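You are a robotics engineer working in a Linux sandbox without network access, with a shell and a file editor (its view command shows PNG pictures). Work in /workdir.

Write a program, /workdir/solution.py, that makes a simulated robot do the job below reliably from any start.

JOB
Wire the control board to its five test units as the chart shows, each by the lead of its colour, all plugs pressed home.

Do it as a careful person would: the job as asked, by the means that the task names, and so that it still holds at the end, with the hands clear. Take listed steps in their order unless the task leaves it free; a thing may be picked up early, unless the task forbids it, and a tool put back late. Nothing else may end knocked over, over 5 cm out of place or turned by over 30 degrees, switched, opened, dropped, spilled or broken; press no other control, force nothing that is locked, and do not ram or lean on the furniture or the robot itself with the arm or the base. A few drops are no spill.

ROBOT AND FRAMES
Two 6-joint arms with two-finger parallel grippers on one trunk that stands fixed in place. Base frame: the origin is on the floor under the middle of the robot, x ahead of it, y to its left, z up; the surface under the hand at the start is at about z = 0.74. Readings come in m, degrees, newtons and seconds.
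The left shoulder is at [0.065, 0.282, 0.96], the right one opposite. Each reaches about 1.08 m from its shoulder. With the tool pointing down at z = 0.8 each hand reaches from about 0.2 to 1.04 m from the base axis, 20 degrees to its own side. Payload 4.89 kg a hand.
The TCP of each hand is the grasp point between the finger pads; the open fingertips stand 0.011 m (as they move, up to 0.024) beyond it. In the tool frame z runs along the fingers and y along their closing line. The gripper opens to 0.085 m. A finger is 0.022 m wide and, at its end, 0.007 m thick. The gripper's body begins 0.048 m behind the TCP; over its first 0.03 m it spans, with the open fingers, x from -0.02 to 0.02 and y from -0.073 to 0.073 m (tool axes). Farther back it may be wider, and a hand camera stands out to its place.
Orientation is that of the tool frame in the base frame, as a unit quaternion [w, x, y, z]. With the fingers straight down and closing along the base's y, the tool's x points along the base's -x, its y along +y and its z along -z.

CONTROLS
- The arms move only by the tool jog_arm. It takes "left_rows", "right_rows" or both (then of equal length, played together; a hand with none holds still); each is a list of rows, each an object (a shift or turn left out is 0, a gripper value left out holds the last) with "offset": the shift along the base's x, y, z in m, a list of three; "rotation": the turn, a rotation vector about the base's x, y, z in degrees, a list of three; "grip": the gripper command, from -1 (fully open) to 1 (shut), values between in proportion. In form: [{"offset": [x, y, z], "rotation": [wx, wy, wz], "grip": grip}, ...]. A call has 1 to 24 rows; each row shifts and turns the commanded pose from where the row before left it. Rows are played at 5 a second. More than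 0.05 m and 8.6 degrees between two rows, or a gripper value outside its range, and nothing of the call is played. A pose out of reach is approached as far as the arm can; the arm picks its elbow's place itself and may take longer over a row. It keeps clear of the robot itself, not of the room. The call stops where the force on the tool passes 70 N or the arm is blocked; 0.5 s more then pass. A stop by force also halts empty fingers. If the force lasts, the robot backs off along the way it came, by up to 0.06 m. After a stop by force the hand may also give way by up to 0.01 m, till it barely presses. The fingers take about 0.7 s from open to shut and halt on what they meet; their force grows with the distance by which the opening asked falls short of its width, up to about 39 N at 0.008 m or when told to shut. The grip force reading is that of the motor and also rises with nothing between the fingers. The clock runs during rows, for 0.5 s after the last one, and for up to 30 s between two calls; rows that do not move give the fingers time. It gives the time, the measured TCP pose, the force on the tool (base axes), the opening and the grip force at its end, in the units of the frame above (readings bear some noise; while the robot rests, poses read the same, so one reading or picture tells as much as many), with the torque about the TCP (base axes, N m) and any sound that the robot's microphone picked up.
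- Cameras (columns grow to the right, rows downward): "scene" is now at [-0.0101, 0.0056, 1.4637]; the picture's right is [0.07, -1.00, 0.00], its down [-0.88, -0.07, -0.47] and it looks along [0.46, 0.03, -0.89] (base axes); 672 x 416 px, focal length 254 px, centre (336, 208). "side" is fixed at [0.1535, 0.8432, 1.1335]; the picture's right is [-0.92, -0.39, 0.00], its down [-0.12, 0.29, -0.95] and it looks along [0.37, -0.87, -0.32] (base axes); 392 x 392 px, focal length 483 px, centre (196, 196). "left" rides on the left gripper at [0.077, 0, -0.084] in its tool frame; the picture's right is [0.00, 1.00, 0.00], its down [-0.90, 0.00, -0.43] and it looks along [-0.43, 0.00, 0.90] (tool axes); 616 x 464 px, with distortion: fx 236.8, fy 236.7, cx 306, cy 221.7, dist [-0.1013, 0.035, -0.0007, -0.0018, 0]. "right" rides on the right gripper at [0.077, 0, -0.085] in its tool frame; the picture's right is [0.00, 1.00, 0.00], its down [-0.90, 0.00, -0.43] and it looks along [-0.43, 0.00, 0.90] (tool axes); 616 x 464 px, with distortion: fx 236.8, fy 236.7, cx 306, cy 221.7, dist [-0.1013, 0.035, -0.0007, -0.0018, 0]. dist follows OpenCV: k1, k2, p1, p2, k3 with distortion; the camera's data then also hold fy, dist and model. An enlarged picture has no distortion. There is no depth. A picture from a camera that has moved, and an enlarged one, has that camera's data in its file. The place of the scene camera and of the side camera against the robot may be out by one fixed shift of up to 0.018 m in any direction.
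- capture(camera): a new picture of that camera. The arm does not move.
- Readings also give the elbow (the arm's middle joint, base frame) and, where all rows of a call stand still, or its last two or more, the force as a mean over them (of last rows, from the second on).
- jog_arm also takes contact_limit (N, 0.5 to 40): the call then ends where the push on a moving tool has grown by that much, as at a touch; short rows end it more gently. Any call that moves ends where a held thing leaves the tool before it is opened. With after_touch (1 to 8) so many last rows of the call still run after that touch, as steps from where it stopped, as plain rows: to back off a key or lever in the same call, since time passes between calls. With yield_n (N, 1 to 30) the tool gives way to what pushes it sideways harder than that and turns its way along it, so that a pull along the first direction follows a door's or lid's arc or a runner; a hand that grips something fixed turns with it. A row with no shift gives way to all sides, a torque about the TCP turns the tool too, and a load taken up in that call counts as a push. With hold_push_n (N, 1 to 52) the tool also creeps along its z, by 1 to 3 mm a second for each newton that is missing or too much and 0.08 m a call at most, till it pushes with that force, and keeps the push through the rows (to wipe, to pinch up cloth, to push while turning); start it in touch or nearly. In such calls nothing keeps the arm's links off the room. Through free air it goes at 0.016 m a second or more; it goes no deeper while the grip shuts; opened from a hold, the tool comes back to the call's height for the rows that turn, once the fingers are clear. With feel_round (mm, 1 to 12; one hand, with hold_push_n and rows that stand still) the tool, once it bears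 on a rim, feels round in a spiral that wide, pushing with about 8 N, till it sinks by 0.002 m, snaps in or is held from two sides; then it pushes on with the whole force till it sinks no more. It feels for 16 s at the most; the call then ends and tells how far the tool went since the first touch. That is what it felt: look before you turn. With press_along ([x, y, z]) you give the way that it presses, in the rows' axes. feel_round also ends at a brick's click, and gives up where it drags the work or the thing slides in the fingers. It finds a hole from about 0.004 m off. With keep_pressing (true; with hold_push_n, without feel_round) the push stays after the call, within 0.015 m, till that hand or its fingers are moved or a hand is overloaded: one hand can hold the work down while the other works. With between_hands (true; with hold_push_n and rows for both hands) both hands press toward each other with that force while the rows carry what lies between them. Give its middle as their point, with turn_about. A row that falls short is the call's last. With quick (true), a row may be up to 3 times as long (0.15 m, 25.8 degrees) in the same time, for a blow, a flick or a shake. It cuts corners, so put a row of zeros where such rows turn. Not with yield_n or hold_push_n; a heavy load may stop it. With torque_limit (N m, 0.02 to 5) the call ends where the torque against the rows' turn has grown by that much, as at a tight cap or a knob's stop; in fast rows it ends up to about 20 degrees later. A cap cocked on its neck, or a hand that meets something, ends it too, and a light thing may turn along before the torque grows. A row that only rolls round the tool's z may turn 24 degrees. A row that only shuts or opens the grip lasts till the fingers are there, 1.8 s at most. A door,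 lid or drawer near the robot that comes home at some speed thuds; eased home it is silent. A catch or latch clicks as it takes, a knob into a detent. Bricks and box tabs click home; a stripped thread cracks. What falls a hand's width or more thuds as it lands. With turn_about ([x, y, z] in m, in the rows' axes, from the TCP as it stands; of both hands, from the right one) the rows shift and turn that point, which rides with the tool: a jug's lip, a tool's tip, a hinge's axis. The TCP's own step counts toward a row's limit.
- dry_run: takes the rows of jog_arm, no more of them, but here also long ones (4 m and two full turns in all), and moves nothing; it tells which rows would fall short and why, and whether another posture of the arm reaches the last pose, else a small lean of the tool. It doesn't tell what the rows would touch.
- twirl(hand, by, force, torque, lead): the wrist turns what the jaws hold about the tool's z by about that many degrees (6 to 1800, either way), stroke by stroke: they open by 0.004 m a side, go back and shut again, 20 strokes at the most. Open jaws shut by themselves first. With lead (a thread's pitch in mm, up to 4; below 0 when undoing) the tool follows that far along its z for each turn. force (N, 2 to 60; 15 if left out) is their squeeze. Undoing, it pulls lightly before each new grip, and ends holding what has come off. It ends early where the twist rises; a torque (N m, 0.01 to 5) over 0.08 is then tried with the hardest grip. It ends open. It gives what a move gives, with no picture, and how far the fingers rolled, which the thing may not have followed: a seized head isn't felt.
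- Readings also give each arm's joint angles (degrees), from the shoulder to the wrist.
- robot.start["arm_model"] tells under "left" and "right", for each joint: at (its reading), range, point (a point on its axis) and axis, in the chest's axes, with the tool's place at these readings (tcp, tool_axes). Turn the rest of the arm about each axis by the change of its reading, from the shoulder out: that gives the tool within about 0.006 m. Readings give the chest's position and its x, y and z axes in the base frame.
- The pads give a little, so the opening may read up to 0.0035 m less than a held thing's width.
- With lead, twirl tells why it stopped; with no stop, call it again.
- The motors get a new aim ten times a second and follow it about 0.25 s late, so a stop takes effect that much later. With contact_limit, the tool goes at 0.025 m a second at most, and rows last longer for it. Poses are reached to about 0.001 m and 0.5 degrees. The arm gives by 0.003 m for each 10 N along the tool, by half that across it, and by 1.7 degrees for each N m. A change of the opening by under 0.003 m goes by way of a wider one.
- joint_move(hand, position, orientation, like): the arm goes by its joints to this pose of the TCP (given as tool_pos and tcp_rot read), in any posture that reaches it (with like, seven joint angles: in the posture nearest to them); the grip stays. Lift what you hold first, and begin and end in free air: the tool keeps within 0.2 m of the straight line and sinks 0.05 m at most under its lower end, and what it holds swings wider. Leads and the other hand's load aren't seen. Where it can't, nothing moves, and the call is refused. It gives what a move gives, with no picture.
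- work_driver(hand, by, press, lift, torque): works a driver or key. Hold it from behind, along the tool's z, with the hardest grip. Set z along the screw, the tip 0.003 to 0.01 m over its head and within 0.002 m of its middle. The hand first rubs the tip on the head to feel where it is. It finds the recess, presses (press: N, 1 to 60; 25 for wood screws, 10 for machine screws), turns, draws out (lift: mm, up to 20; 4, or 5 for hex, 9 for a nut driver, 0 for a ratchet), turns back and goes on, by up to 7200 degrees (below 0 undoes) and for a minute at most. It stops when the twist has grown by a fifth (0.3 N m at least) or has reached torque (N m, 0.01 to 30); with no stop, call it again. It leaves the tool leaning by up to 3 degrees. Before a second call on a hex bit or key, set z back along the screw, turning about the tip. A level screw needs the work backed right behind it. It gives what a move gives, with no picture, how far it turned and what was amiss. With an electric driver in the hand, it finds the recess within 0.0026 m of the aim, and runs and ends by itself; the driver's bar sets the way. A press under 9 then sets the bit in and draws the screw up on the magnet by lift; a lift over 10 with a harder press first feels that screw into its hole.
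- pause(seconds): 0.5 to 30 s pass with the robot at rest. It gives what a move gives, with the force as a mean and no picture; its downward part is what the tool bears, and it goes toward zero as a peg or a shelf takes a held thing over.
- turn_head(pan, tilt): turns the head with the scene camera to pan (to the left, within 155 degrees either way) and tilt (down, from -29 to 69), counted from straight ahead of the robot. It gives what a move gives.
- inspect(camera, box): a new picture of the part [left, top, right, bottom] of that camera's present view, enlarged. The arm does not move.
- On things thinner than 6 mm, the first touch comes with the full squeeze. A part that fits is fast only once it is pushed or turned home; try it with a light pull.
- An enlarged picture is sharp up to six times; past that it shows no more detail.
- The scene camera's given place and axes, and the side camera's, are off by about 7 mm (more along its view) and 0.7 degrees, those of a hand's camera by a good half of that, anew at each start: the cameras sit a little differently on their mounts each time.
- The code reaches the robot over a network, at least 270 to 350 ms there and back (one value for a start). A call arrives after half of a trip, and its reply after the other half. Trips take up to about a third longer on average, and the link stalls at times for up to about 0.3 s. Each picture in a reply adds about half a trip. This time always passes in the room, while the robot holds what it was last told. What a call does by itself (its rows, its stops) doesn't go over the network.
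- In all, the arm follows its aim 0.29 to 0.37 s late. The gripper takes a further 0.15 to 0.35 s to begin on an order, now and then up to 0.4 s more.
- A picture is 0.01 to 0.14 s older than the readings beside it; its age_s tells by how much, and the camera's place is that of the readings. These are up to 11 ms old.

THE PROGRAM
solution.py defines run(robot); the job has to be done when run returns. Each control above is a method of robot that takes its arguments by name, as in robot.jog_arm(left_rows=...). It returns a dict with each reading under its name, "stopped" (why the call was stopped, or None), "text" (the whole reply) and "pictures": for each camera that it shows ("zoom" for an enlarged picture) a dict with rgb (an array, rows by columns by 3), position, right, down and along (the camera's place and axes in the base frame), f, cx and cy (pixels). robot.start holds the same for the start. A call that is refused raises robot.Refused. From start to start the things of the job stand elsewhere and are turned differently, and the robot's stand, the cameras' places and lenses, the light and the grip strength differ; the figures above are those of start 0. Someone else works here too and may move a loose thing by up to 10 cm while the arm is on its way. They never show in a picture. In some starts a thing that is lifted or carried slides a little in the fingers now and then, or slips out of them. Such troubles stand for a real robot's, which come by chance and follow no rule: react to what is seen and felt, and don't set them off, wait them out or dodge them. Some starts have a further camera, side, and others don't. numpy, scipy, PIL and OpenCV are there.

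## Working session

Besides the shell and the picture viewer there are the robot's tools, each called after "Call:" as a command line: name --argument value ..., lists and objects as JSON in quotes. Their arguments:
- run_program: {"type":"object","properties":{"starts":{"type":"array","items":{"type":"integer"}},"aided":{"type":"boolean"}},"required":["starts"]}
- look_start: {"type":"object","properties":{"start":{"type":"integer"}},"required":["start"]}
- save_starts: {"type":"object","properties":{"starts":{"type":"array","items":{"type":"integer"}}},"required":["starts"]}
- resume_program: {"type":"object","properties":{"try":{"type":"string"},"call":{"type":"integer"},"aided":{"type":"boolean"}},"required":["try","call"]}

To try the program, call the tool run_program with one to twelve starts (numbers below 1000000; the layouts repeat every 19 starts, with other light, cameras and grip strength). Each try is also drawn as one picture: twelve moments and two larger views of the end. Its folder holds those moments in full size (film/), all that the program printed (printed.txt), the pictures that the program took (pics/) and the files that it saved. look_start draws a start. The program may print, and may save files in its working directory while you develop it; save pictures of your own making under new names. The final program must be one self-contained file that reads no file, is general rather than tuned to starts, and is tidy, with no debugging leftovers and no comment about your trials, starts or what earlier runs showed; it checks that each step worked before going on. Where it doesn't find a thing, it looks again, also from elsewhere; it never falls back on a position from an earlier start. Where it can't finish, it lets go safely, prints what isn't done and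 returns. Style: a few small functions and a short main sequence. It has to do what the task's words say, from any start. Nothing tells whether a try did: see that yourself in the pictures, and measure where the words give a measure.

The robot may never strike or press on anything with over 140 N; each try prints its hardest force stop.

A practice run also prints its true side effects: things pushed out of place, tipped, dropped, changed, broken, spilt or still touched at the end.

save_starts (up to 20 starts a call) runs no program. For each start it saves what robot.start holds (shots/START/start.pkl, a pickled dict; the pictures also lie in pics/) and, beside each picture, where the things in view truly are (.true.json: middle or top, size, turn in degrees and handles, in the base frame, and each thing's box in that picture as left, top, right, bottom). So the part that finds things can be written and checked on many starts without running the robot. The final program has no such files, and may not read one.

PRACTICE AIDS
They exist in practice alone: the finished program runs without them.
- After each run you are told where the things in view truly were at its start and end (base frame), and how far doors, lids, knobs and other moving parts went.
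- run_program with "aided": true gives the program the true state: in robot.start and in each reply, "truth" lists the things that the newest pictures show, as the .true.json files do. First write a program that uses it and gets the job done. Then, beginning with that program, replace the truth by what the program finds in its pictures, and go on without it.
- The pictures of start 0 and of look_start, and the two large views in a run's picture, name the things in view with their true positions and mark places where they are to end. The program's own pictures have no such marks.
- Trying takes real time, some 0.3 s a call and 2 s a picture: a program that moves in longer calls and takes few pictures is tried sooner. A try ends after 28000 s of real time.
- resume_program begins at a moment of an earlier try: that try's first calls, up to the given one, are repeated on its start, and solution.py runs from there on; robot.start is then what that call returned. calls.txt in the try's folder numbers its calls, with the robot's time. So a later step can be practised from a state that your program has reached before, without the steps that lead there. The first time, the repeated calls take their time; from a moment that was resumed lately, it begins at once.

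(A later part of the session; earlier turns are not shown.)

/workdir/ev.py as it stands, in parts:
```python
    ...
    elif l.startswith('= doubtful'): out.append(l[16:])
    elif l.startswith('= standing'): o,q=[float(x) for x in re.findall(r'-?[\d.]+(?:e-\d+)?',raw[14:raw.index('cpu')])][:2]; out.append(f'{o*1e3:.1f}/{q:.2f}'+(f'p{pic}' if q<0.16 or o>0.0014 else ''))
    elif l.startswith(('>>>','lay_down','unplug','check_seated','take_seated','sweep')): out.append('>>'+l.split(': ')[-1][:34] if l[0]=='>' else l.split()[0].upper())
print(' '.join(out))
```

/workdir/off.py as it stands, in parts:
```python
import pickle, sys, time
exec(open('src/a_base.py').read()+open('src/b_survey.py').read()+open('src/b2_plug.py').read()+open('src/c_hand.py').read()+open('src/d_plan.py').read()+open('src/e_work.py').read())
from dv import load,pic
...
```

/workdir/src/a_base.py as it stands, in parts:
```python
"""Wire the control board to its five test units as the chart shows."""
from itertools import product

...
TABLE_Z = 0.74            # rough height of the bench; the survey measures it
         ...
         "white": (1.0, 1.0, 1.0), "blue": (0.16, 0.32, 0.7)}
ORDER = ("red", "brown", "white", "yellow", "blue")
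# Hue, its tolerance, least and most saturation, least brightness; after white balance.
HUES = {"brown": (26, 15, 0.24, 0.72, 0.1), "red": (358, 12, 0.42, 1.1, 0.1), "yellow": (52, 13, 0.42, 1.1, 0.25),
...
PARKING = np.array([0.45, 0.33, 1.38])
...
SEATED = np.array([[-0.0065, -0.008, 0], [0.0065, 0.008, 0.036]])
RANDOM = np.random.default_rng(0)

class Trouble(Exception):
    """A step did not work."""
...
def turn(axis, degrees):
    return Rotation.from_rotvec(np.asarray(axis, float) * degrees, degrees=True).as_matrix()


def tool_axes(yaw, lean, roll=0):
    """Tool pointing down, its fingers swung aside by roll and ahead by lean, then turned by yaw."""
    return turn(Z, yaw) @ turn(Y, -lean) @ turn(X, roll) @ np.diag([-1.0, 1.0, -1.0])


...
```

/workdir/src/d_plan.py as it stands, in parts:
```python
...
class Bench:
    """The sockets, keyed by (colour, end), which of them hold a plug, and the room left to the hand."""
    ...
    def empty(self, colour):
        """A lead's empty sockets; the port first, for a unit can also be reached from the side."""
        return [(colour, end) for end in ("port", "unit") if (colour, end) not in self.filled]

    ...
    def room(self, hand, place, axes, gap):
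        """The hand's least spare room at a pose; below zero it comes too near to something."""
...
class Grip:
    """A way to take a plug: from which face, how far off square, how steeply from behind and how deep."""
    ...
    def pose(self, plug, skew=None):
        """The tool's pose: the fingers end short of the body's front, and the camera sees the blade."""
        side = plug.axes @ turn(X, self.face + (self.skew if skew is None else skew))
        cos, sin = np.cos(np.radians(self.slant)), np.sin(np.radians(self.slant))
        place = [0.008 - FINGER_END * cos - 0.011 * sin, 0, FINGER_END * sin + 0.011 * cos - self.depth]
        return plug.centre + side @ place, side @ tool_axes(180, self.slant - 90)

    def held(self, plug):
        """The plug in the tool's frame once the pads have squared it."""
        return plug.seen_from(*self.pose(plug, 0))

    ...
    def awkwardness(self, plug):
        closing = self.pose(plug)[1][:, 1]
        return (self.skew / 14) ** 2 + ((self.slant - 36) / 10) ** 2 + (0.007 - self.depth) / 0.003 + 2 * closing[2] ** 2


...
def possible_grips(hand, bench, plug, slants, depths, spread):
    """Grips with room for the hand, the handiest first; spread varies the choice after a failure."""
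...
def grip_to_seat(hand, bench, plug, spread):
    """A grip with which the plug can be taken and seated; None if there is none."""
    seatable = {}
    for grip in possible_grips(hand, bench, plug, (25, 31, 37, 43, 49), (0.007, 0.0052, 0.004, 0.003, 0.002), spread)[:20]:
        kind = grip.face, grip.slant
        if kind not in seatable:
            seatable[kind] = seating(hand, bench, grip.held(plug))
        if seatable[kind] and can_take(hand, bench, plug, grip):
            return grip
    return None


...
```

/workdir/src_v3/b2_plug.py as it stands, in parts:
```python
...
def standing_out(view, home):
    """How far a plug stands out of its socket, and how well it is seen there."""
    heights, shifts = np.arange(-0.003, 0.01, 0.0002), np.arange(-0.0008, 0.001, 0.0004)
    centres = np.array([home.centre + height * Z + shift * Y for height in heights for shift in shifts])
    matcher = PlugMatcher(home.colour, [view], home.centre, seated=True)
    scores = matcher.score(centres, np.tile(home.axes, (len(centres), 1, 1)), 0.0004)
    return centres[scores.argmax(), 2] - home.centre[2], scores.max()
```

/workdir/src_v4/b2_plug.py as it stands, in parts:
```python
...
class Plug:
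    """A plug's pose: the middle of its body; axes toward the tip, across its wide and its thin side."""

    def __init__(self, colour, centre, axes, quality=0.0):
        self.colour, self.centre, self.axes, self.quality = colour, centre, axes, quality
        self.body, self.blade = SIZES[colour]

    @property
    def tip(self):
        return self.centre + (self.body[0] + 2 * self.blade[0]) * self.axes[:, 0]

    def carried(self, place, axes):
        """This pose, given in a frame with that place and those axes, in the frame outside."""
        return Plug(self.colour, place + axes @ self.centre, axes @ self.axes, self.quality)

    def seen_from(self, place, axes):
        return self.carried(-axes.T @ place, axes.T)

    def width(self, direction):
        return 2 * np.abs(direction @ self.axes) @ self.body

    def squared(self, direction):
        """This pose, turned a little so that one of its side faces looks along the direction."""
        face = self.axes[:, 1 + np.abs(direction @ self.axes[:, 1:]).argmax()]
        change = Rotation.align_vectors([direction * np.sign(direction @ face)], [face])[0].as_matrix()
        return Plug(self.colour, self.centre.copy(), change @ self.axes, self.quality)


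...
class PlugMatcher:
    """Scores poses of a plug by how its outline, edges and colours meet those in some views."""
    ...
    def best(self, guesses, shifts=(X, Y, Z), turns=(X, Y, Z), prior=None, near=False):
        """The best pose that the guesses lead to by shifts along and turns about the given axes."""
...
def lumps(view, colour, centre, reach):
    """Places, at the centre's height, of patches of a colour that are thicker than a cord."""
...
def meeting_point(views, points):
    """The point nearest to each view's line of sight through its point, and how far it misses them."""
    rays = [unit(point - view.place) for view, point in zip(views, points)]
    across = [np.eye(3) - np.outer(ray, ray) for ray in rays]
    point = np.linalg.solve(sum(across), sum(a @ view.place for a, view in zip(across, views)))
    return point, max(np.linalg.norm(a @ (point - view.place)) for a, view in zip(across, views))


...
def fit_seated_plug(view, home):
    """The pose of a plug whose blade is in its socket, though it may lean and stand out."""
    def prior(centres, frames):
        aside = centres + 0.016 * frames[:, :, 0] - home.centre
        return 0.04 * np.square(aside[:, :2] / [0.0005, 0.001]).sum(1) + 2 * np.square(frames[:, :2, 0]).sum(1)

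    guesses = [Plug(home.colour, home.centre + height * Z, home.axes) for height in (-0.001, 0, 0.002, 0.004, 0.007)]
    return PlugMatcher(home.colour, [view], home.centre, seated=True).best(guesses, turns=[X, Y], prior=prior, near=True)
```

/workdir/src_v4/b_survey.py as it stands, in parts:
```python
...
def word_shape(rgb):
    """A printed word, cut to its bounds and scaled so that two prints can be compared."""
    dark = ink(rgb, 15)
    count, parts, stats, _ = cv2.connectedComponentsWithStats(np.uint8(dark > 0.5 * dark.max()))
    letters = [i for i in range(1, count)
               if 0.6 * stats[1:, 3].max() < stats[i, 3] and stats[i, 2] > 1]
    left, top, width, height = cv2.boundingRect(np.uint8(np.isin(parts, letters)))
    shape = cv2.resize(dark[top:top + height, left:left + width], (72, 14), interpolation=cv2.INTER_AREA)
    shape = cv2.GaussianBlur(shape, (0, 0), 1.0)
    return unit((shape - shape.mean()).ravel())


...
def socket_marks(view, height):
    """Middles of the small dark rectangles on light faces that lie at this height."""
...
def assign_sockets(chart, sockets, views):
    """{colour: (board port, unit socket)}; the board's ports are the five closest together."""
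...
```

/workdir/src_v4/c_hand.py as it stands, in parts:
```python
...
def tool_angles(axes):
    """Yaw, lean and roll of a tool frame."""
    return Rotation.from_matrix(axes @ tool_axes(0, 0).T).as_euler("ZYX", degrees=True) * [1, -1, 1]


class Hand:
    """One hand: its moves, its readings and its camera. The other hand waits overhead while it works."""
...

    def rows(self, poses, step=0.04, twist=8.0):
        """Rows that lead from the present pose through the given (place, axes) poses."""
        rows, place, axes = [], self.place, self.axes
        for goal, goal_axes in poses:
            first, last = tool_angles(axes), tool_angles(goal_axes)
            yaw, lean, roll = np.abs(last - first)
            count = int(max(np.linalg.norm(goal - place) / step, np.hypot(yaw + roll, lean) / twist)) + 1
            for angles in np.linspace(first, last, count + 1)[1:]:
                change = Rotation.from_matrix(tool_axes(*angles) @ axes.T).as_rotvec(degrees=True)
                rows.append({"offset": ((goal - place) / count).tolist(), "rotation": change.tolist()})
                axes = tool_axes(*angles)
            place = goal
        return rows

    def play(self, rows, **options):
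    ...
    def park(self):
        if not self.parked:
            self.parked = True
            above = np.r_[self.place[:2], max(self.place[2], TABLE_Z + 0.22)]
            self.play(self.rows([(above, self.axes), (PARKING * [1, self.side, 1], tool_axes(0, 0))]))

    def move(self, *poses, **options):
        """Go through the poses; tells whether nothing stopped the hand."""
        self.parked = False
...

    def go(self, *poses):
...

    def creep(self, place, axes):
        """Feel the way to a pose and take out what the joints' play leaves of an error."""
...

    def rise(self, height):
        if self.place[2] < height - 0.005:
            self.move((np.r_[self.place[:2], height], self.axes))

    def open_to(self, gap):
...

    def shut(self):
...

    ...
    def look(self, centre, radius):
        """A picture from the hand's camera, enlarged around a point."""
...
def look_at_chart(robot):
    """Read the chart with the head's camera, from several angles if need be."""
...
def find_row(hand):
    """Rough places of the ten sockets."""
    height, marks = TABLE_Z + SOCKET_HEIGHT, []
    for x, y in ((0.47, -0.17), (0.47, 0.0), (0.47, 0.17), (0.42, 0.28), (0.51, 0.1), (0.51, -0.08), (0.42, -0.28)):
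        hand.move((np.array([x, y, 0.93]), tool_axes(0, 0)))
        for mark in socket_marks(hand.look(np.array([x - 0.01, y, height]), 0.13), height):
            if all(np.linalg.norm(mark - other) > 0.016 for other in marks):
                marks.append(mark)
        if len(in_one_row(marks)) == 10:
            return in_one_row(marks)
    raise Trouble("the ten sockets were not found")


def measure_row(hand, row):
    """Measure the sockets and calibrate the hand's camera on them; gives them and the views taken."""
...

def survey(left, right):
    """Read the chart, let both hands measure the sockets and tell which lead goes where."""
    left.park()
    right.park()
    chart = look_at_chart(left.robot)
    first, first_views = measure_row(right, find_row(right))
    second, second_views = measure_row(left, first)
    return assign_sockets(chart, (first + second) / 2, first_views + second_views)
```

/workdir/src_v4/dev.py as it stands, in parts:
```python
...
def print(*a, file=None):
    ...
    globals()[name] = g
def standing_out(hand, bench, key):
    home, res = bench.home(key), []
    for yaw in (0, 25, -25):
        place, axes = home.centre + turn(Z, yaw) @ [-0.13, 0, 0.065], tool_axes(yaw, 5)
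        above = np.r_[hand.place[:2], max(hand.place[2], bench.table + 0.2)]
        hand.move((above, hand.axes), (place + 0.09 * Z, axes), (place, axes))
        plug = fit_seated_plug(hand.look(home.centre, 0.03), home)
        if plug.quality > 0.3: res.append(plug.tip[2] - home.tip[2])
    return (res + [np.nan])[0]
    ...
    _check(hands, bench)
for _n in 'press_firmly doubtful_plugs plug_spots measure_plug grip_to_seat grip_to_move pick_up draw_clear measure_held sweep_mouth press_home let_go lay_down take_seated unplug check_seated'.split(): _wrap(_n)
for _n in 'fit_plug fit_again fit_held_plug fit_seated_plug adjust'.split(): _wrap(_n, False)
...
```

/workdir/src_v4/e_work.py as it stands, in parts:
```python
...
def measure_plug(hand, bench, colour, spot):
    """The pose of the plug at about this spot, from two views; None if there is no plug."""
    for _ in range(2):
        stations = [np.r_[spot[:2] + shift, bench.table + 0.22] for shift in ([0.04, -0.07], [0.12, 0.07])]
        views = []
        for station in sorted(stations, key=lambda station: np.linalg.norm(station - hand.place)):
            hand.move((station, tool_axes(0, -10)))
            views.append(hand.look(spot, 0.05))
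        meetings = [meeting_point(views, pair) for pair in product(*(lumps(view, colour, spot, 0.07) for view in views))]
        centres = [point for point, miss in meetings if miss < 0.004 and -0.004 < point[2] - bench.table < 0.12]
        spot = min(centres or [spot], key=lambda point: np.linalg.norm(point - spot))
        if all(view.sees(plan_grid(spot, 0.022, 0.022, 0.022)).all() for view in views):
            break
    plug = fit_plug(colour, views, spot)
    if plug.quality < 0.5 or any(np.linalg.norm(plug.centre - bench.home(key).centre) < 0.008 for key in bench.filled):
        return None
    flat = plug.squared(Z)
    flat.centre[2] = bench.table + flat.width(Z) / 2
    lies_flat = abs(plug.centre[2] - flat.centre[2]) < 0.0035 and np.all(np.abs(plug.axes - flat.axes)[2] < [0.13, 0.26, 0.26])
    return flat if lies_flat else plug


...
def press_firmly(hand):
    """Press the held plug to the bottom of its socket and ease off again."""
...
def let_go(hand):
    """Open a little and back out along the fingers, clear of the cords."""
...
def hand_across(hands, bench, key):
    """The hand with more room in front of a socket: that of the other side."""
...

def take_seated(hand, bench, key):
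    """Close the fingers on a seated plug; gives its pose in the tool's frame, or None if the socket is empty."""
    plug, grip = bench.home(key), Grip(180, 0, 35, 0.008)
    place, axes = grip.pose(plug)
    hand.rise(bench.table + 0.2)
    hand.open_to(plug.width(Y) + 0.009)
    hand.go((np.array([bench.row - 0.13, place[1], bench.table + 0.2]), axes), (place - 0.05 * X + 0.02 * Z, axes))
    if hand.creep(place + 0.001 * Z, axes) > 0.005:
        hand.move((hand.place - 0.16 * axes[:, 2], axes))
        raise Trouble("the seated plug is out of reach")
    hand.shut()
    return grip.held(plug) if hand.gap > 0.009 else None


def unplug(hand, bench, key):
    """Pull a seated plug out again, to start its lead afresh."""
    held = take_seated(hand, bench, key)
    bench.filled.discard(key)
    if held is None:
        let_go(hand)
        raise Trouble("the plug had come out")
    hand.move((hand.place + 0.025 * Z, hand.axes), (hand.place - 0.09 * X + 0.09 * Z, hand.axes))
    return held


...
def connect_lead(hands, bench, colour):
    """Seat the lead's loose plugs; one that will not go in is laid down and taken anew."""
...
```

```bash
cd /workdir; python3 - <<'E'
def sub(p, old, new):
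    s=open(p).read(); assert s.count(old)==1,(p,old,s.count(old)); open(p,'w').write(s.replace(old,new))
def between(p,a,b,new):
    s=open(p).read(); i=s.index(a); j=s.index(b,i) if b else len(s); open(p,'w').write(s[:i]+new+s[j:])
p='src/a_base.py'
sub(p,'ORDER = ("red", "brown", "white", "yellow", "blue")\n','ORDER = ("red", "brown", "white", "yellow", "blue")     # in which the leads are connected\n')
sub(p,"RANDOM =","PROUD = 0.0007            # a plug that seems to stand out by more than this is pressed again\nRANDOM =")
p='src/b_survey.py'
sub(p,'''    letters = [i for i in range(1, count)
               if 0.6 * stats[1:, 3].max() < stats[i, 3] and stats[i, 2] > 1]
''','''    letters = [i for i in range(1, count) if 0.6 * stats[1:, 3].max() < stats[i, 3] and stats[i, 2] > 1]
    if not letters:
        raise Trouble("a name could not be read")
''')
p='src/b2_plug.py'
sub(p,'''    return PlugMatcher(home.colour, [view], home.centre, seated=True).best(guesses, turns=[X, Y], prior=prior, near=True)
''','''    matcher = PlugMatcher(home.colour, [view], home.centre, seated=True)
    return matcher.best(guesses, turns=[X, Y], prior=prior, near=True)
''')
p='src/c_hand.py'
sub(p,'''            above = np.r_[self.place[:2], max(self.place[2], TABLE_Z + 0.22)]
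            self.play(self.rows([(above, self.axes), (PARKING * [1, self.side, 1], tool_axes(0, 0))]))
''','''            self.rise(TABLE_Z + 0.21)
            self.play(self.rows([(PARKING * [1, self.side, 1], tool_axes(0, 0))]))
''')
sub(p,'''        if self.place[2] < height - 0.005:
            self.move((np.r_[self.place[:2], height], self.axes))
''','''        """Go straight up; where the arm is folded too tightly for that, turn the tool upright on the way."""
        for axes in (self.axes, tool_axes(tool_angles(self.axes)[0], 0)):
            if self.place[2] < height - 0.02:
                self.play(self.rows([(np.r_[self.place[:2], height], axes)]) + [{}])
''')
sub(p,'''    def rows(self''','''    @property
    def load(self):
        return np.linalg.norm(self.reading[self.name + "_force"])

    def rows(self''')
sub(p,'''        hand.move((np.array([x, y, 0.93]), tool_axes(0, 0)))
        for mark in socket_marks(hand.look(np.array([x - 0.01, y, height]), 0.13), height):''','''        hand.move((np.array([x, hand.side * y, 0.93]), tool_axes(0, 0)))
        for mark in socket_marks(hand.look(np.array([x - 0.01, hand.side * y, height]), 0.13), height):''')
sub(p,"((0.47, -0.17), (0.47, 0.0), (0.47, 0.17), (0.42, 0.28), (0.51, 0.1), (0.51, -0.08), (0.42, -0.28))","((0.47, 0.17), (0.47, 0.0), (0.47, -0.17), (0.42, -0.28), (0.51, -0.1), (0.51, 0.08), (0.42, 0.28))")
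between(p,'def survey(',None,'''def survey(left, right):
    """Read the chart, let both hands measure the sockets and tell which lead goes where."""
    for hands in ((right, left), (left, right)):
        try:
            left.park()
            right.park()
            chart = look_at_chart(left.robot)
            first, first_views = measure_row(hands[0], find_row(hands[0]))
            second, second_views = measure_row(hands[1], first)
            return assign_sockets(chart, (first + second) / 2, first_views + second_views)
        except Trouble as trouble:
            print(f"survey: {trouble}")
    raise Trouble("it is not known which lead goes where")


''')
p='src/d_plan.py'
sub(p,'''        closing = self.pose(plug)[1][:, 1]
        return (self.skew / 14) ** 2 + ((self.slant - 36) / 10) ** 2 + (0.007 - self.depth) / 0.003 + 2 * closing[2] ** 2
''','''        tipped = self.pose(plug)[1][2, 1]
        return (self.skew / 14) ** 2 + ((self.slant - 36) / 10) ** 2 + (0.007 - self.depth) / 0.003 + 2 * tipped ** 2
''')
sub(p,'''            if axes[0, 2] > -0.2 and axes[2, 2] < -0.5 and not wraps and bench.room(hand, place, axes, held.width(Y) + 0.007) > tightest \\
                    and''','''            if axes[0, 2] > -0.2 and axes[2, 2] < -0.5 and not wraps \\
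                    and bench.room(hand, place, axes, held.width(Y) + 0.007) > tightest \\
                    and''')
sub(p,'''    seatable = {}
    for grip in possible_grips(hand, bench, plug, (25, 31, 37, 43, 49), (0.007, 0.0052, 0.004, 0.003, 0.002), spread)[:20]:
''','''    grips = possible_grips(hand, bench, plug, (25, 31, 37, 43, 49), (0.007, 0.0052, 0.004, 0.003, 0.002), spread)
    seatable = {}
    for grip in grips[:20]:
''')
p='src/e_work.py'
sub(p,'''        meetings = [meeting_point(views, pair) for pair in product(*(lumps(view, colour, spot, 0.07) for view in views))]
''','''        sightings = [lumps(view, colour, spot, 0.07) for view in views]
        meetings = [meeting_point(views, pair) for pair in product(*sightings)]
''')
sub(p,'''    lies_flat = abs(plug.centre[2] - flat.centre[2]) < 0.0035 and np.all(np.abs(plug.axes - flat.axes)[2] < [0.13, 0.26, 0.26])
    return flat if lies_flat else plug
''','''    level = np.all(np.abs(plug.axes - flat.axes)[2] < [0.13, 0.26, 0.26])
    return flat if level and abs(plug.centre[2] - flat.centre[2]) < 0.0035 else plug
''')
between(p,'def take_seated','def unplug','''def take_seated(hand, bench, key):
    """Close the fingers on a seated plug; gives its pose in the tool's frame, or None if the socket is empty."""
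    plug = bench.home(key)
    hand.open_to(plug.width(Y) + 0.009)
    for slant, lift in ((35, 0.005), (48, 0.001), (24, 0.005)):
        place, axes = Grip(180, 0, slant, 0.008).pose(plug)
        place = place + lift * Z
        hand.rise(bench.table + 0.2)
        hand.go((np.array([bench.row - 0.13, place[1], bench.table + 0.2]), axes), (place - 0.05 * X + 0.02 * Z, axes))
        if hand.creep(place, axes) < 0.004 and hand.load < 4.5:
            hand.shut()
            return plug.seen_from(place, axes) if hand.gap > 0.009 else None
        hand.move((hand.place - 0.16 * axes[:, 2], axes))
    raise Trouble("the seated plug is out of reach")


''')
between(p,'def standing_out',None,'''# ---------------------------------------------------------------- checking the result

def standing_out(hand, bench, key):
    """How far a seated plug stands out, from three sides if in doubt; not a number if it cannot be made out."""
    home, heights = bench.home(key), []
    for yaw in (0, 25, -25):
        place, axes = home.centre + turn(Z, yaw) @ [-0.13, 0, 0.065], tool_axes(yaw, 5)
        hand.rise(bench.table + 0.2)
        hand.move((place + 0.09 * Z, axes), (place, axes))
        plug = fit_seated_plug(hand.look(home.centre, 0.03), home)
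        if plug.quality > 0.1:
            heights.append(plug.tip[2] - home.tip[2])
            if heights[0] < PROUD:
                break
    return np.median(heights) if heights else np.nan


def doubtful_plugs(hands, bench, pressed):
    """The sockets whose plugs do not look home; those pressed a second time must be seen to stand well out."""
    doubtful = []
    for hand in hands:
        hand.open_to(0.04)
        keys = [key for key in bench.filled if hand.side * (bench.sockets[key][1] - bench.middle) > 0]
        for key in sorted(keys, key=lambda key: bench.sockets[key][1]):
            height = standing_out(hand, bench, key)
            if height > 2 * PROUD if key in pressed else not height < PROUD:
                doubtful.append(key)
    return doubtful


def press_again(hands, bench, key):
    """Feel for a plug in its socket and press it home; tells whether that was done."""
    hand = hand_across(hands, bench, key)
    try:
        if take_seated(hand, bench, key):
            press_firmly(hand)
        else:
            bench.filled.discard(key)
        let_go(hand)
        return key in bench.filled
    except Trouble as trouble:
        print(f"{key[0]} lead: {trouble}")
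        return False


def wire_up(hands, bench):
    """Connect the leads and mend what a look at the plugs shows; gives the sockets that are still not right."""
    doubtful, pressed = [], set()
    for _ in range(4):
        pressed.update(key for key in doubtful if press_again(hands, bench, key))
        for colour in ORDER:
            connect_lead(hands, bench, colour)
        doubtful = doubtful_plugs(hands, bench, pressed)
        if not doubtful and len(bench.filled) == len(bench.sockets):
            break
    return [key for key in bench.sockets if key in doubtful or key not in bench.filled]


def run(robot):
    hands = left, right = Hand(robot, "left"), Hand(robot, "right")
    left.other, right.other = right, left
    try:
        amiss = [" ".join(key) for key in wire_up(hands, Bench(survey(left, right)))]
        print("Not pressed home: " + ", ".join(amiss) if amiss else "All five leads are plugged in.")
    except Trouble as trouble:
        print(f"The wiring is not finished: {trouble}.")
    for hand in hands:
        with suppress(Trouble):
            hand.open_to(0.04)
            hand.park()
''')
sub('src/a_base.py','from itertools','from contextlib import suppress\nfrom itertools')
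p='src/dev.py'
between(p,'def standing_out','for _n in','')
sub(p,"doubtful_plugs plug_spots","doubtful_plugs standing_out plug_spots")
sub(p,"unplug check_seated'","unplug press_again'")
E
sed -n '/^def lay_down/,/^def hand_across/p' src/e_work.py; awk 'length>120{print FILENAME": "FNR": "length}' src/[a-e]*.py | grep -v dev.py; ./build.sh dev.py
```

```text
def lay_down(hand, bench, held):
    """Put the held plug on the open bench, pointing away from its seated fellow."""
    anchors = [bench.sockets[key][1] for key in bench.seated(held.colour)] or [bench.middle - 0.2]
    side = 1 if anchors[0] < bench.middle - 0.1 else -1
    spot = np.array([bench.row - 0.18, anchors[0] + 0.09 * side, bench.table + 0.075])
    spot[:2] += RANDOM.uniform(-0.015, 0.015, 2)
    axes = tool_axes(-30 * side, np.clip(-np.degrees(np.arcsin(held.axes[2, 0])), -50, 0))
    hand.rise(bench.table + 0.145)
    hand.move((spot + 0.07 * Z, axes), (spot, axes))
    hand.move((spot - 0.047 * Z, axes), contact_limit=5)
    hand.open_to(0.04)


def hand_across(hands, bench, key):
1215 ../solution.py
```

```bash
cd /workdir; python3 - <<'E'
def sub(p, old, new):
    s=open(p).read(); assert s.count(old)==1,(p,old,s.count(old)); open(p,'w').write(s.replace(old,new))
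p='src/e_work.py'
sub(p,"if height > 2 * PROUD if key in pressed else not height < PROUD:","if height > 2 * PROUD or not (height < PROUD or key in pressed):")
sub(p,'''        pressed.update(key for key in doubtful if press_again(hands, bench, key))
''','''        for key in doubtful:
            if press_again(hands, bench, key):
                pressed.add(key)
''')
s=open('ev.py').read(); i=s.index("    elif l.startswith('= standing')"); j=s.index("\n",i)
s=s[:i]+"""    elif l.startswith('= standing'): out.append('%.1f'%(1e3*float(raw[14:raw.index('cpu')])))"""+s[j:]
s=s.replace("'check_seated'","'press_again'"); open('ev.py','w').write(s)
E
./build.sh dev.py; python3 -m pyflakes solution.py 2>/dev/null | head
```

```text
1217 ../solution.py
```

Call:
run_program --starts '[21,22,25,27,28,29,30,31,32,33,24,36]' --aided true

```text
start 21: the program ran to its end; ended at 907 s after 470 calls; force stops 0; side effects: none; picture: runs/020_start21/film.png
truly, at the start (base frame, m): brown lead middle [0.38, -0.091, 0.743]; brown plug middle [0.329, 0.003, 0.746], turned 19.0 degrees; brown plug middle [0.374, 0.019, 0.746], turned 19.0 degrees; red lead middle [0.286, -0.166, 0.743]; red plug middle [0.24, -0.067, 0.746], turned 12.0 degrees; red plug middle [0.287, -0.057, 0.746], turned 12.0 degrees; yellow lead middle [0.374, 0.276, 0.743]; yellow plug middle [0.366, 0.384, 0.746], turned -9.0 degrees; yellow plug middle [0.414, 0.377, 0.746], turned -9.0 degrees; white lead middle [0.366, 0.116, 0.743]; white plug middle [0.325, 0.206, 0.746], turned 26.0 degrees; white plug middle [0.368, 0.228, 0.746], turned 26.0 degrees; blue lead middle [0.223, 0.024, 0.743]; blue plug middle [0.243, 0.13, 0.746], turned -24.0 degrees; blue plug middle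 [0.287, 0.111, 0.746], turned -24.0 degrees; wiring chart middle [0.711, -0.004, 0.873], turned -98.0 degrees
truly, at the end (base frame, m): brown lead middle [0.499, 0.176, 0.873]; brown plug middle [0.45, 0.134, 0.788], turned 90.0 degrees; brown plug middle [0.45, 0.22, 0.788], turned 89.0 degrees; red lead middle [0.46, 0.184, 0.86]; red plug middle [0.45, 0.3, 0.788], turned 90.0 degrees; red plug middle [0.45, 0.07, 0.788], turned 90.0 degrees; yellow lead middle [0.437, 0.004, 0.869]; yellow plug middle [0.45, 0.101, 0.788], turned 89.0 degrees; yellow plug middle [0.45, -0.07, 0.788], turned -91.0 degrees; white lead middle [0.495, -0.053, 0.819]; white plug middle [0.449, 0.006, 0.788], turned 91.0 degrees; white plug middle [0.45, -0.13, 0.788], turned 91.0 degrees; blue lead middle [0.448, -0.077, 0.83]; blue plug middle [0.45, -0.19, 0.788], turned -90.0 degrees; blue plug middle [0.45, 0.038, 0.788], turned 90.0 degrees
t=907.3 calls=470 wall=1508 All five leads are plugged in.

start 22: the program ran to its end; ended at 788 s after 417 calls; force stops 0; side effects: none; picture: runs/020_start22/film.png
truly, at the start (base frame, m): brown lead middle [0.373, -0.161, 0.743]; brown plug middle [0.375, -0.053, 0.746], turned -14.0 degrees; brown plug middle [0.422, -0.064, 0.746], turned -14.0 degrees; red lead middle [0.304, -0.255, 0.743]; red plug middle [0.287, -0.147, 0.746], turned -4.0 degrees; red plug middle [0.334, -0.15, 0.747], turned -4.0 degrees; yellow lead middle [0.279, 0.205, 0.743]; yellow plug middle [0.297, 0.312, 0.746], turned -22.0 degrees; yellow plug middle [0.341, 0.294, 0.746], turned -22.0 degrees; white lead middle [0.426, 0.163, 0.743]; white plug middle [0.385, 0.262, 0.746], turned 14.0 degrees; white plug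 middle [0.432, 0.273, 0.746], turned 14.0 degrees; blue lead middle [0.321, -0.067, 0.743]; blue plug middle [0.296, 0.009, 0.746], turned 35.0 degrees; blue plug middle [0.335, 0.036, 0.746], turned 35.0 degrees; thumb bolt middle [0.525, 0.43, 0.763], turned -90.0 degrees
truly, at the end (base frame, m): brown lead middle [0.554, 0.132, 0.835]; brown plug middle [0.5, 0.085, 0.788], turned 90.0 degrees; brown plug middle [0.5, 0.17, 0.788], turned -90.0 degrees; red lead middle [0.532, 0.134, 0.84]; red plug middle [0.5, 0.25, 0.788], turned 91.0 degrees; red plug middle [0.5, 0.021, 0.788], turned 91.0 degrees; yellow lead middle [0.489, -0.005, 0.804]; yellow plug middle [0.5, -0.12, 0.788], turned -90.0 degrees; yellow plug middle [0.5, 0.052, 0.789], turned 90.0 degrees; white lead middle [0.549, -0.107, 0.83]; white plug middle [0.5, -0.044, 0.788], turned 90.0 degrees; white plug middle [0.5, -0.179, 0.788], turned 90.0 degrees; blue lead middle [0.52, -0.136, 0.858]; blue plug middle [0.5, -0.24, 0.788], turned 90.0 degrees; blue plug middle [0.5, -0.012, 0.788], turned 90.0 degrees
truly, parts that move: service kit box right lid wing turns from 90 (shut) to 0 (open) degrees: 0 at the start, 0 to 0 on the way, 0 at the end
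t=787.9 calls=417 wall=1448 All five leads are plugged in.

start 25: the program ran to its end; ended at 944 s after 496 calls; force stops 0; side effects: none; picture: runs/020_start25/film.png
truly, at the start (base frame, m): brown lead middle [0.367, -0.144, 0.743]; brown plug middle [0.335, -0.04, 0.746], turned 5.0 degrees; brown plug middle [0.383, -0.037, 0.747], turned 5.0 degrees; red lead middle [0.265, -0.309, 0.743]; red plug middle [0.243, -0.202, 0.746], turned -2.0 degrees; red plug middle [0.291, -0.204, 0.746], turned -2.0 degrees; yellow lead middle [0.308, 0.218, 0.743]; yellow plug middle [0.277, 0.322, 0.746], turned 4.0 degrees; yellow plug middle [0.325, 0.325, 0.746], turned 4.0 degrees; white lead middle [0.366, 0.001, 0.743]; white plug middle [0.323, 0.1, 0.746], turned 11.0 degrees; white plug middle [0.37, 0.109, 0.746], turned 11.0 degrees; blue lead middle [0.237, -0.059, 0.743]; blue plug middle [0.208, 0.046, 0.746], turned 2.0 degrees; blue plug middle [0.256, 0.048, 0.746], turned 2.0 degrees; wiring chart middle [0.67, -0.013, 0.873], turned -82.0 degrees
truly, at the end (base frame, m): brown lead middle [0.504, 0.12, 0.846]; brown plug middle [0.45, 0.084, 0.788], turned 89.0 degrees; brown plug middle [0.45, 0.17, 0.789], turned -90.0 degrees; red lead middle [0.446, 0.109, 0.801]; red plug middle [0.45, 0.25, 0.788], turned 90.0 degrees; red plug middle [0.45, 0.021, 0.788], turned 90.0 degrees; yellow lead middle [0.488, -0.031, 0.851]; yellow plug middle [0.45, 0.052, 0.789], turned 90.0 degrees; yellow plug middle [0.45, -0.119, 0.788], turned 89.0 degrees; white lead middle [0.449, -0.089, 0.792]; white plug middle [0.45, -0.045, 0.788], turned 90.0 degrees; white plug middle [0.449, -0.18, 0.788], turned 90.0 degrees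; blue lead middle [0.441, -0.108, 0.814]; blue plug middle [0.449, -0.24, 0.788], turned -91.0 degrees; blue plug middle [0.45, -0.012, 0.788], turned 90.0 degrees
t=943.6 calls=496 wall=1697 red: plug cannot be seated as it is held; blue: plug cannot be seated as it is held; All five leads are plugged in.

start 27: the program ran to its end; ended at 1544 s after 901 calls; force stops 0; side effects: wr blue lead a on the floor; wr blue lead b on the floor; picture: runs/020_start27/film.png
truly, at the start (base frame, m): brown lead middle [0.43, -0.079, 0.743]; brown plug middle [0.381, 0.016, 0.746], turned 17.0 degrees; brown plug middle [0.427, 0.03, 0.747], turned 17.0 degrees; red lead middle [0.316, -0.273, 0.743]; red plug middle [0.306, -0.164, 0.746], turned -7.0 degrees; red plug middle [0.353, -0.171, 0.746], turned -7.0 degrees; yellow lead middle [0.346, 0.252, 0.743]; yellow plug middle [0.375, 0.356, 0.746], turned -28.0 degrees; yellow plug middle [0.417, 0.334, 0.746], turned -28.0 degrees; white lead middle [0.403, 0.083, 0.748]; white plug middle [0.384, 0.169, 0.746], turned -6.0 degrees; white plug middle [0.432, 0.164, 0.746], turned -6.0 degrees; blue lead middle [0.26, -0.04, 0.743]; blue plug middle [0.286, 0.065, 0.746], turned -27.0 degrees; blue plug middle [0.329, 0.044, 0.746], turned -27.0 degrees; spares carton middle [0.405, -0.35, 0.75], turned -85.0 degrees
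truly, at the end (base frame, m): brown lead middle [0.547, 0.194, 0.836]; brown plug middle [0.5, 0.134, 0.788], turned 90.0 degrees; brown plug middle [0.5, 0.221, 0.788], turned -90.0 degrees; red lead middle [0.518, 0.164, 0.811]; red plug middle [0.5, 0.3, 0.788], turned -90.0 degrees; red plug middle [0.5, 0.071, 0.789], turned 90.0 degrees; yellow lead middle [0.514, 0.037, 0.814]; yellow plug middle [0.5, 0.102, 0.788], turned 91.0 degrees; yellow plug middle [0.498, -0.07, 0.789], turned -90.0 degrees; white lead middle [0.518, -0.036, 0.826]; white plug middle [0.5, 0.006, 0.788], turned 90.0 degrees; white plug middle [0.5, -0.129, 0.788], turned 90.0 degrees; blue lead middle [0.178, -0.228, 0.018]; blue plug middle [0.275, -0.125, 0.006], turned -45.0 degrees; blue plug middle [0.19, -0.207, 0.012], turned 88.0 degrees; spares carton middle [0.405, -0.35, 0.75], turned -85.0 degrees
t=1543.5 calls=901 wall=2732 yellow: plug cannot be seated as it is held; blue: plug did not go in; blue lead: no plug was found that can be taken; CAP 901 2732s

start 28: the program ran to its end; ended at 1523 s after 759 calls; force stops 0; side effects: none; picture: runs/020_start28/film.png
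truly, at the start (base frame, m): brown lead middle [0.323, -0.196, 0.743]; brown plug middle [0.322, -0.088, 0.746], turned -13.0 degrees; brown plug middle [0.369, -0.098, 0.746], turned -13.0 degrees; red lead middle [0.236, -0.137, 0.743]; red plug middle [0.212, -0.03, 0.746], turned 0.0 degrees; red plug middle [0.26, -0.031, 0.747], turned 0.0 degrees; yellow lead middle [0.249, 0.185, 0.743]; yellow plug middle [0.239, 0.293, 0.746], turned -8.0 degrees; yellow plug middle [0.287, 0.286, 0.746], turned -8.0 degrees; white lead middle [0.344, 0.075, 0.743]; white plug middle [0.332, 0.183, 0.746], turned -6.0 degrees; white plug middle [0.379, 0.178, 0.746], turned -6.0 degrees; blue lead middle [0.269, -0.024, 0.743]; blue plug middle [0.243, 0.051, 0.746], turned 16.0 degrees; blue plug middle [0.29, 0.065, 0.746], turned 16.0 degrees; wiring chart middle [0.693, -0.046, 0.873], turned -94.0 degrees
truly, at the end (base frame, m): brown lead middle [0.45, 0.145, 0.811]; brown plug middle [0.45, 0.084, 0.788], turned 90.0 degrees; brown plug middle [0.45, 0.17, 0.788], turned -90.0 degrees; red lead middle [0.441, 0.112, 0.798]; red plug middle [0.45, 0.25, 0.788], turned 90.0 degrees; red plug middle [0.45, 0.021, 0.789], turned 90.0 degrees; yellow lead middle [0.458, -0.034, 0.82]; yellow plug middle [0.45, -0.12, 0.788], turned -90.0 degrees; yellow plug middle [0.45, 0.051, 0.788], turned 90.0 degrees; white lead middle [0.51, -0.115, 0.833]; white plug middle [0.45, -0.044, 0.788], turned 91.0 degrees; white plug middle [0.45, -0.18, 0.788], turned -88.0 degrees; blue lead middle [0.478, -0.144, 0.845]; blue plug middle [0.45, -0.24, 0.788], turned 90.0 degrees; blue plug middle [0.45, -0.012, 0.788], turned 90.0 degrees
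t=1523.0 calls=759 wall=2723 red: plug cannot be seated as it is held; brown: plug did not go in; brown: plug is not square between the pads; white: plug cannot be seated as it is held; blue: hand did not get through; All five leads are plugged in.

start 29: the program ran to its end; ended at 1811 s after 901 calls; force stops 0; side effects: wr blue lead is still touched; picture: runs/020_start29/film.png
truly, at the start (base frame, m): brown lead middle [0.42, -0.083, 0.743]; brown plug middle [0.375, 0.016, 0.746], turned 11.0 degrees; brown plug middle [0.422, 0.026, 0.747], turned 11.0 degrees; red lead middle [0.287, -0.175, 0.743]; red plug middle [0.292, -0.066, 0.746], turned -16.0 degrees; red plug middle [0.338, -0.079, 0.746], turned -16.0 degrees; yellow lead middle [0.355, 0.242, 0.743]; yellow plug middle [0.387, 0.345, 0.746], turned -30.0 degrees; yellow plug middle [0.428, 0.321, 0.746], turned -30.0 degrees; white lead middle [0.4, 0.083, 0.743]; white plug middle [0.381, 0.157, 0.746], turned -8.0 degrees; white plug middle [0.429, 0.15, 0.746], turned -8.0 degrees; blue lead middle [0.269, 0.059, 0.743]; blue plug middle [0.287, 0.166, 0.746], turned -23.0 degrees; blue plug middle [0.332, 0.147, 0.746], turned -23.0 degrees; wiring chart middle [0.743, 0.188, 0.873], turned -89.0 degrees
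truly, at the end (base frame, m): brown lead middle [0.533, 0.191, 0.821]; brown plug middle [0.5, 0.134, 0.788], turned 90.0 degrees; brown plug middle [0.501, 0.22, 0.788], turned 88.0 degrees; red lead middle [0.517, 0.185, 0.853]; red plug middle [0.5, 0.3, 0.788], turned 90.0 degrees; red plug middle [0.5, 0.071, 0.788], turned 90.0 degrees; yellow lead middle [0.514, 0.016, 0.812]; yellow plug middle [0.5, 0.102, 0.788], turned 90.0 degrees; yellow plug middle [0.5, -0.07, 0.788], turned -91.0 degrees; white lead middle [0.514, -0.091, 0.851]; white plug middle [0.5, 0.006, 0.788], turned 90.0 degrees; white plug middle [0.5, -0.13, 0.788], turned -90.0 degrees; blue lead middle [0.395, 0.024, 0.768]; blue plug middle [0.215, 0.045, 0.733], turned 131.0 degrees; blue plug middle [0.5, 0.038, 0.788], turned 89.0 degrees; wiring chart middle [0.743, 0.188, 0.873], turned -89.0 degrees
truly, parts that move: service kit box lid flap turns from 90 (shut) to 0 (open) degrees: 0 at the start, 0 to 0 on the way, 0 at the end
t=1811.2 calls=901 wall=3301 CAP 901 3301s

start 30: the program ran to its end; ended at 124 s after 67 calls; force stops 0; side effects: none; picture: runs/020_start30/film.png
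truly, at the start (base frame, m): brown lead middle [0.365, -0.16, 0.743]; brown plug middle [0.367, -0.05, 0.746], turned -16.0 degrees; brown plug middle [0.414, -0.063, 0.746], turned -15.0 degrees; red lead middle [0.294, -0.22, 0.743]; red plug middle [0.284, -0.111, 0.746], turned -7.0 degrees; red plug middle [0.329, -0.118, 0.746], turned -10.0 degrees; yellow lead middle [0.39, 0.2, 0.743]; yellow plug middle [0.35, 0.301, 0.746], turned 9.0 degrees; yellow plug middle [0.398, 0.308, 0.746], turned 9.0 degrees; white lead middle [0.424, 0.116, 0.744]; white plug middle [0.383, 0.216, 0.746], turned 12.0 degrees; white plug middle [0.43, 0.226, 0.746], turned 12.0 degrees; blue lead middle [0.302, -0.037, 0.743]; blue plug middle [0.296, 0.062, 0.746], turned -19.0 degrees; blue plug middle [0.342, 0.046, 0.746], turned -19.0 degrees; spares carton middle [0.405, -0.4, 0.75], turned -85.0 degrees
truly, at the end (base frame, m): brown lead middle [0.365, -0.16, 0.743]; brown plug middle [0.367, -0.05, 0.746], turned -16.0 degrees; brown plug middle [0.414, -0.063, 0.746], turned -15.0 degrees; red lead middle [0.294, -0.22, 0.743]; red plug middle [0.284, -0.111, 0.746], turned -7.0 degrees; red plug middle [0.329, -0.118, 0.746], turned -10.0 degrees; yellow lead middle [0.39, 0.2, 0.743]; yellow plug middle [0.35, 0.301, 0.746], turned 9.0 degrees; yellow plug middle [0.398, 0.308, 0.746], turned 9.0 degrees; white lead middle [0.424, 0.116, 0.744]; white plug middle [0.383, 0.216, 0.746], turned 12.0 degrees; white plug middle [0.43, 0.226, 0.746], turned 12.0 degrees; blue lead middle [0.302, -0.037, 0.743]; blue plug middle [0.296, 0.062, 0.746], turned -19.0 degrees; blue plug middle [0.342, 0.046, 0.746], turned -19.0 degrees
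t=123.5 calls=67 wall=201 survey: the ten sockets were not found; survey: a socket was not seen from near; The wiring is not finished: it is not known which lead goes where.

start 31: the program did not end by itself; ended at 750 s after 365 calls; force stops 0; side effects: the physics blew up; pressed on deck with the arm or base; pressed on base frame with the arm or base; picture: runs/020_start31/film.png
truly, at the start (base frame, m): brown lead middle [0.313, -0.11, 0.747]; brown plug middle [0.309, -0.003, 0.747], turned -10.0 degrees; brown plug middle [0.356, -0.012, 0.747], turned -10.0 degrees; red lead middle [0.304, -0.254, 0.743]; red plug middle [0.294, -0.145, 0.746], turned -8.0 degrees; red plug middle [0.342, -0.152, 0.746], turned -8.0 degrees; yellow lead middle [0.321, 0.228, 0.743]; yellow plug middle [0.313, 0.337, 0.746], turned -9.0 degrees; yellow plug middle [0.36, 0.329, 0.746], turned -9.0 degrees; white lead middle [0.352, 0.042, 0.744]; white plug middle [0.322, 0.092, 0.746], turned 19.0 degrees; white plug middle [0.368, 0.108, 0.746], turned 19.0 degrees; blue lead middle [0.229, -0.107, 0.743]; blue plug middle [0.225, 0.002, 0.746], turned -11.0 degrees; blue plug middle [0.272, -0.007, 0.746], turned -11.0 degrees; wiring chart middle [0.723, -0.007, 0.873], turned -91.0 degrees

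start 32: the program ran to its end; ended at 1467 s after 768 calls; force stops 1, the hardest at 70 N; side effects: none; picture: runs/020_start32/film.png
truly, at the start (base frame, m): brown lead middle [0.336, -0.205, 0.744]; brown plug middle [0.331, -0.095, 0.746], turned -10.0 degrees; brown plug middle [0.377, -0.106, 0.746], turned -10.0 degrees; red lead middle [0.324, -0.227, 0.745]; red plug middle [0.235, -0.169, 0.746], turned 39.0 degrees; red plug middle [0.271, -0.127, 0.747], turned 38.0 degrees; yellow lead middle [0.241, 0.242, 0.743]; yellow plug middle [0.277, 0.344, 0.746], turned -32.0 degrees; yellow plug middle [0.318, 0.319, 0.746], turned -32.0 degrees; white lead middle [0.349, 0.075, 0.743]; white plug middle [0.323, 0.181, 0.746], turned 1.0 degrees; white plug middle [0.371, 0.182, 0.746], turned 1.0 degrees; blue lead middle [0.255, -0.076, 0.743]; blue plug middle [0.228, -0.004, 0.746], turned -10.0 degrees; blue plug middle [0.275, -0.012, 0.746], turned -10.0 degrees; wiring chart middle [0.72, 0.061, 0.873], turned -82.0 degrees
truly, at the end (base frame, m): brown lead middle [0.477, 0.127, 0.88]; brown plug middle [0.45, 0.17, 0.788], turned 90.0 degrees; brown plug middle [0.45, 0.085, 0.788], turned 90.0 degrees; red lead middle [0.443, 0.118, 0.802]; red plug middle [0.45, 0.25, 0.788], turned 91.0 degrees; red plug middle [0.452, 0.02, 0.789], turned 90.0 degrees; yellow lead middle [0.453, -0.054, 0.811]; yellow plug middle [0.45, -0.12, 0.788], turned 91.0 degrees; yellow plug middle [0.45, 0.052, 0.789], turned 89.0 degrees; white lead middle [0.455, -0.088, 0.79]; white plug middle [0.45, -0.044, 0.788], turned 90.0 degrees; white plug middle [0.449, -0.18, 0.788], turned 91.0 degrees; blue lead middle [0.448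, -0.102, 0.825]; blue plug middle [0.45, -0.24, 0.788], turned 91.0 degrees; blue plug middle [0.45, -0.012, 0.788], turned 91.0 degrees
t=1466.5 calls=768 wall=2468 red: plug cannot be seated as it is held; brown: plug is not square between the pads; yellow: plug is not square between the pads; yellow: plug did not go in; Not pressed home: white port

start 33: the program ran to its end; ended at 1573 s after 814 calls; force stops 0; side effects: wr blue lead a is still touched; wr blue lead b is still touched; picture: runs/020_start33/film.png
truly, at the start (base frame, m): brown lead middle [0.36, -0.123, 0.743]; brown plug middle [0.323, -0.021, 0.746], turned 7.0 degrees; brown plug middle [0.371, -0.015, 0.746], turned 7.0 degrees; red lead middle [0.227, -0.245, 0.743]; red plug middle [0.226, -0.136, 0.746], turned -13.0 degrees; red plug middle [0.273, -0.147, 0.746], turned -13.0 degrees; yellow lead middle [0.311, 0.221, 0.743]; yellow plug middle [0.31, 0.304, 0.746], turned 21.0 degrees; yellow plug middle [0.355, 0.321, 0.746], turned 21.0 degrees; white lead middle [0.303, 0.06, 0.743]; white plug middle [0.308, 0.168, 0.746], turned -16.0 degrees; white plug middle [0.355, 0.155, 0.746], turned -16.0 degrees; blue lead middle [0.265, -0.021, 0.744]; blue plug middle [0.22, 0.079, 0.746], turned 11.0 degrees; blue plug middle [0.268, 0.087, 0.746], turned 13.0 degrees; wiring chart middle [0.679, 0.152, 0.873], turned -86.0 degrees
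truly, at the end (base frame, m): brown lead middle [0.499, 0.117, 0.857]; brown plug middle [0.45, 0.084, 0.788], turned 90.0 degrees; brown plug middle [0.45, 0.17, 0.788], turned -90.0 degrees; red lead middle [0.47, 0.116, 0.812]; red plug middle [0.45, 0.25, 0.788], turned -90.0 degrees; red plug middle [0.45, 0.021, 0.789], turned 89.0 degrees; yellow lead middle [0.487, -0.027, 0.847]; yellow plug middle [0.45, 0.052, 0.788], turned 91.0 degrees; yellow plug middle [0.451, -0.12, 0.788], turned 90.0 degrees; white lead middle [0.462, -0.087, 0.799]; white plug middle [0.45, -0.044, 0.788], turned 91.0 degrees; white plug middle [0.45, -0.179, 0.789], turned 90.0 degrees; blue lead middle [0.336, -0.031, 0.779]; blue plug middle [0.166, -0.009, 0.731], turned 150.0 degrees; blue plug middle [0.43, -0.012, 0.816], turned 89.0 degrees; wiring chart middle [0.679, 0.152, 0.873], turned -86.0 degrees
truly, parts that move: service kit box lid flap turns from 90 (shut) to 0 (open) degrees: 0 at the start, 0 to 0 on the way, 0 at the end
t=1573.3 calls=814 wall=3304 red: plug cannot be seated as it is held; CAP 814 3304s

start 24: the program ran to its end; ended at 1702 s after 841 calls; force stops 0; side effects: wr blue lead a is still touched; wr blue lead b is still touched; wr blue lead is still touched; picture: runs/020_start24/film.png
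truly, at the start (base frame, m): brown lead middle [0.371, -0.19, 0.743]; brown plug middle [0.336, -0.087, 0.746], turned 6.0 degrees; brown plug middle [0.383, -0.082, 0.746], turned 6.0 degrees; red lead middle [0.22, -0.266, 0.743]; red plug middle [0.217, -0.157, 0.747], turned -11.0 degrees; red plug middle [0.264, -0.166, 0.747], turned -11.0 degrees; yellow lead middle [0.29, 0.21, 0.743]; yellow plug middle [0.291, 0.318, 0.746], turned -13.0 degrees; yellow plug middle [0.338, 0.307, 0.746], turned -13.0 degrees; white lead middle [0.375, 0.063, 0.743]; white plug middle [0.331, 0.159, 0.746], turned 18.0 degrees; white plug middle [0.377, 0.174, 0.746], turned 18.0 degrees; blue lead middle [0.25, -0.096, 0.743]; blue plug middle [0.241, -0.002, 0.746], turned -26.0 degrees; blue plug middle [0.284, -0.023, 0.746], turned -26.0 degrees; wiring chart middle [0.69, 0.027, 0.873], turned -91.0 degrees
truly, at the end (base frame, m): brown lead middle [0.458, 0.087, 0.814]; brown plug middle [0.449, 0.084, 0.788], turned 90.0 degrees; brown plug middle [0.45, 0.169, 0.788], turned -89.0 degrees; red lead middle [0.474, 0.137, 0.85]; red plug middle [0.45, 0.25, 0.788], turned 90.0 degrees; red plug middle [0.45, 0.022, 0.789], turned 89.0 degrees; yellow lead middle [0.487, -0.031, 0.852]; yellow plug middle [0.45, 0.052, 0.788], turned 90.0 degrees; yellow plug middle [0.45, -0.12, 0.788], turned 89.0 degrees; white lead middle [0.502, -0.105, 0.814]; white plug middle [0.45, -0.045, 0.788], turned 90.0 degrees; white plug middle [0.45, -0.18, 0.788], turned 90.0 degrees; blue lead middle [0.336, -0.014, 0.782]; blue plug middle [0.164, 0.003, 0.729], turned 72.0 degrees; blue plug middle [0.45, -0.012, 0.788], turned 90.0 degrees; wiring chart middle [0.69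, 0.027, 0.873], turned -91.0 degrees
truly, parts that move: service kit box lid flap turns from 90 (shut) to 0 (open) degrees: 0 at the start, 0 to 0 on the way, 0 at the end
t=1702.0 calls=841 wall=3301 CAP 841 3301s

start 36: the program ran to its end; ended at 1471 s after 745 calls; force stops 0; side effects: none; picture: runs/020_start36/film.png
truly, at the start (base frame, m): brown lead middle [0.307, -0.161, 0.743]; brown plug middle [0.318, -0.05, 0.746], turned -27.0 degrees; brown plug middle [0.361, -0.072, 0.746], turned -27.0 degrees; red lead middle [0.245, -0.226, 0.743]; red plug middle [0.221, -0.12, 0.746], turned 0.0 degrees; red plug middle [0.269, -0.12, 0.746], turned 0.0 degrees; yellow lead middle [0.293, 0.205, 0.743]; yellow plug middle [0.318, 0.31, 0.746], turned -26.0 degrees; yellow plug middle [0.361, 0.289, 0.746], turned -26.0 degrees; white lead middle [0.372, 0.052, 0.743]; white plug middle [0.321, 0.143, 0.746], turned 24.0 degrees; white plug middle [0.365, 0.163, 0.746], turned 24.0 degrees; blue lead middle [0.241, -0.065, 0.743]; blue plug middle [0.227, -0.015, 0.746], turned -28.0 degrees; blue plug middle [0.27, -0.037, 0.746], turned -28.0 degrees; wiring chart middle [0.666, -0.015, 0.873], turned -95.0 degrees
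truly, at the end (base frame, m): brown lead middle [0.503, 0.123, 0.832]; brown plug middle [0.45, 0.084, 0.788], turned 89.0 degrees; brown plug middle [0.45, 0.17, 0.788], turned -90.0 degrees; red lead middle [0.431, 0.125, 0.815]; red plug middle [0.45, 0.25, 0.788], turned 90.0 degrees; red plug middle [0.45, 0.02, 0.788], turned 89.0 degrees; yellow lead middle [0.462, -0.012, 0.816]; yellow plug middle [0.45, 0.051, 0.788], turned 92.0 degrees; yellow plug middle [0.45, -0.12, 0.788], turned -90.0 degrees; white lead middle [0.482, -0.089, 0.801]; white plug middle [0.449, -0.044, 0.788], turned 90.0 degrees; white plug middle [0.45, -0.18, 0.788], turned 90.0 degrees; blue lead middle [0.454, -0.151, 0.839]; blue plug middle [0.45, -0.24, 0.788], turned 90.0 degrees; blue plug middle [0.45, -0.012, 0.788], turned 90.0 degrees
t=1470.7 calls=745 wall=2597 red: plug did not go in; yellow lead: something is in the fingers' way; yellow: fingers missed the plug; All five leads are plugged in.
```

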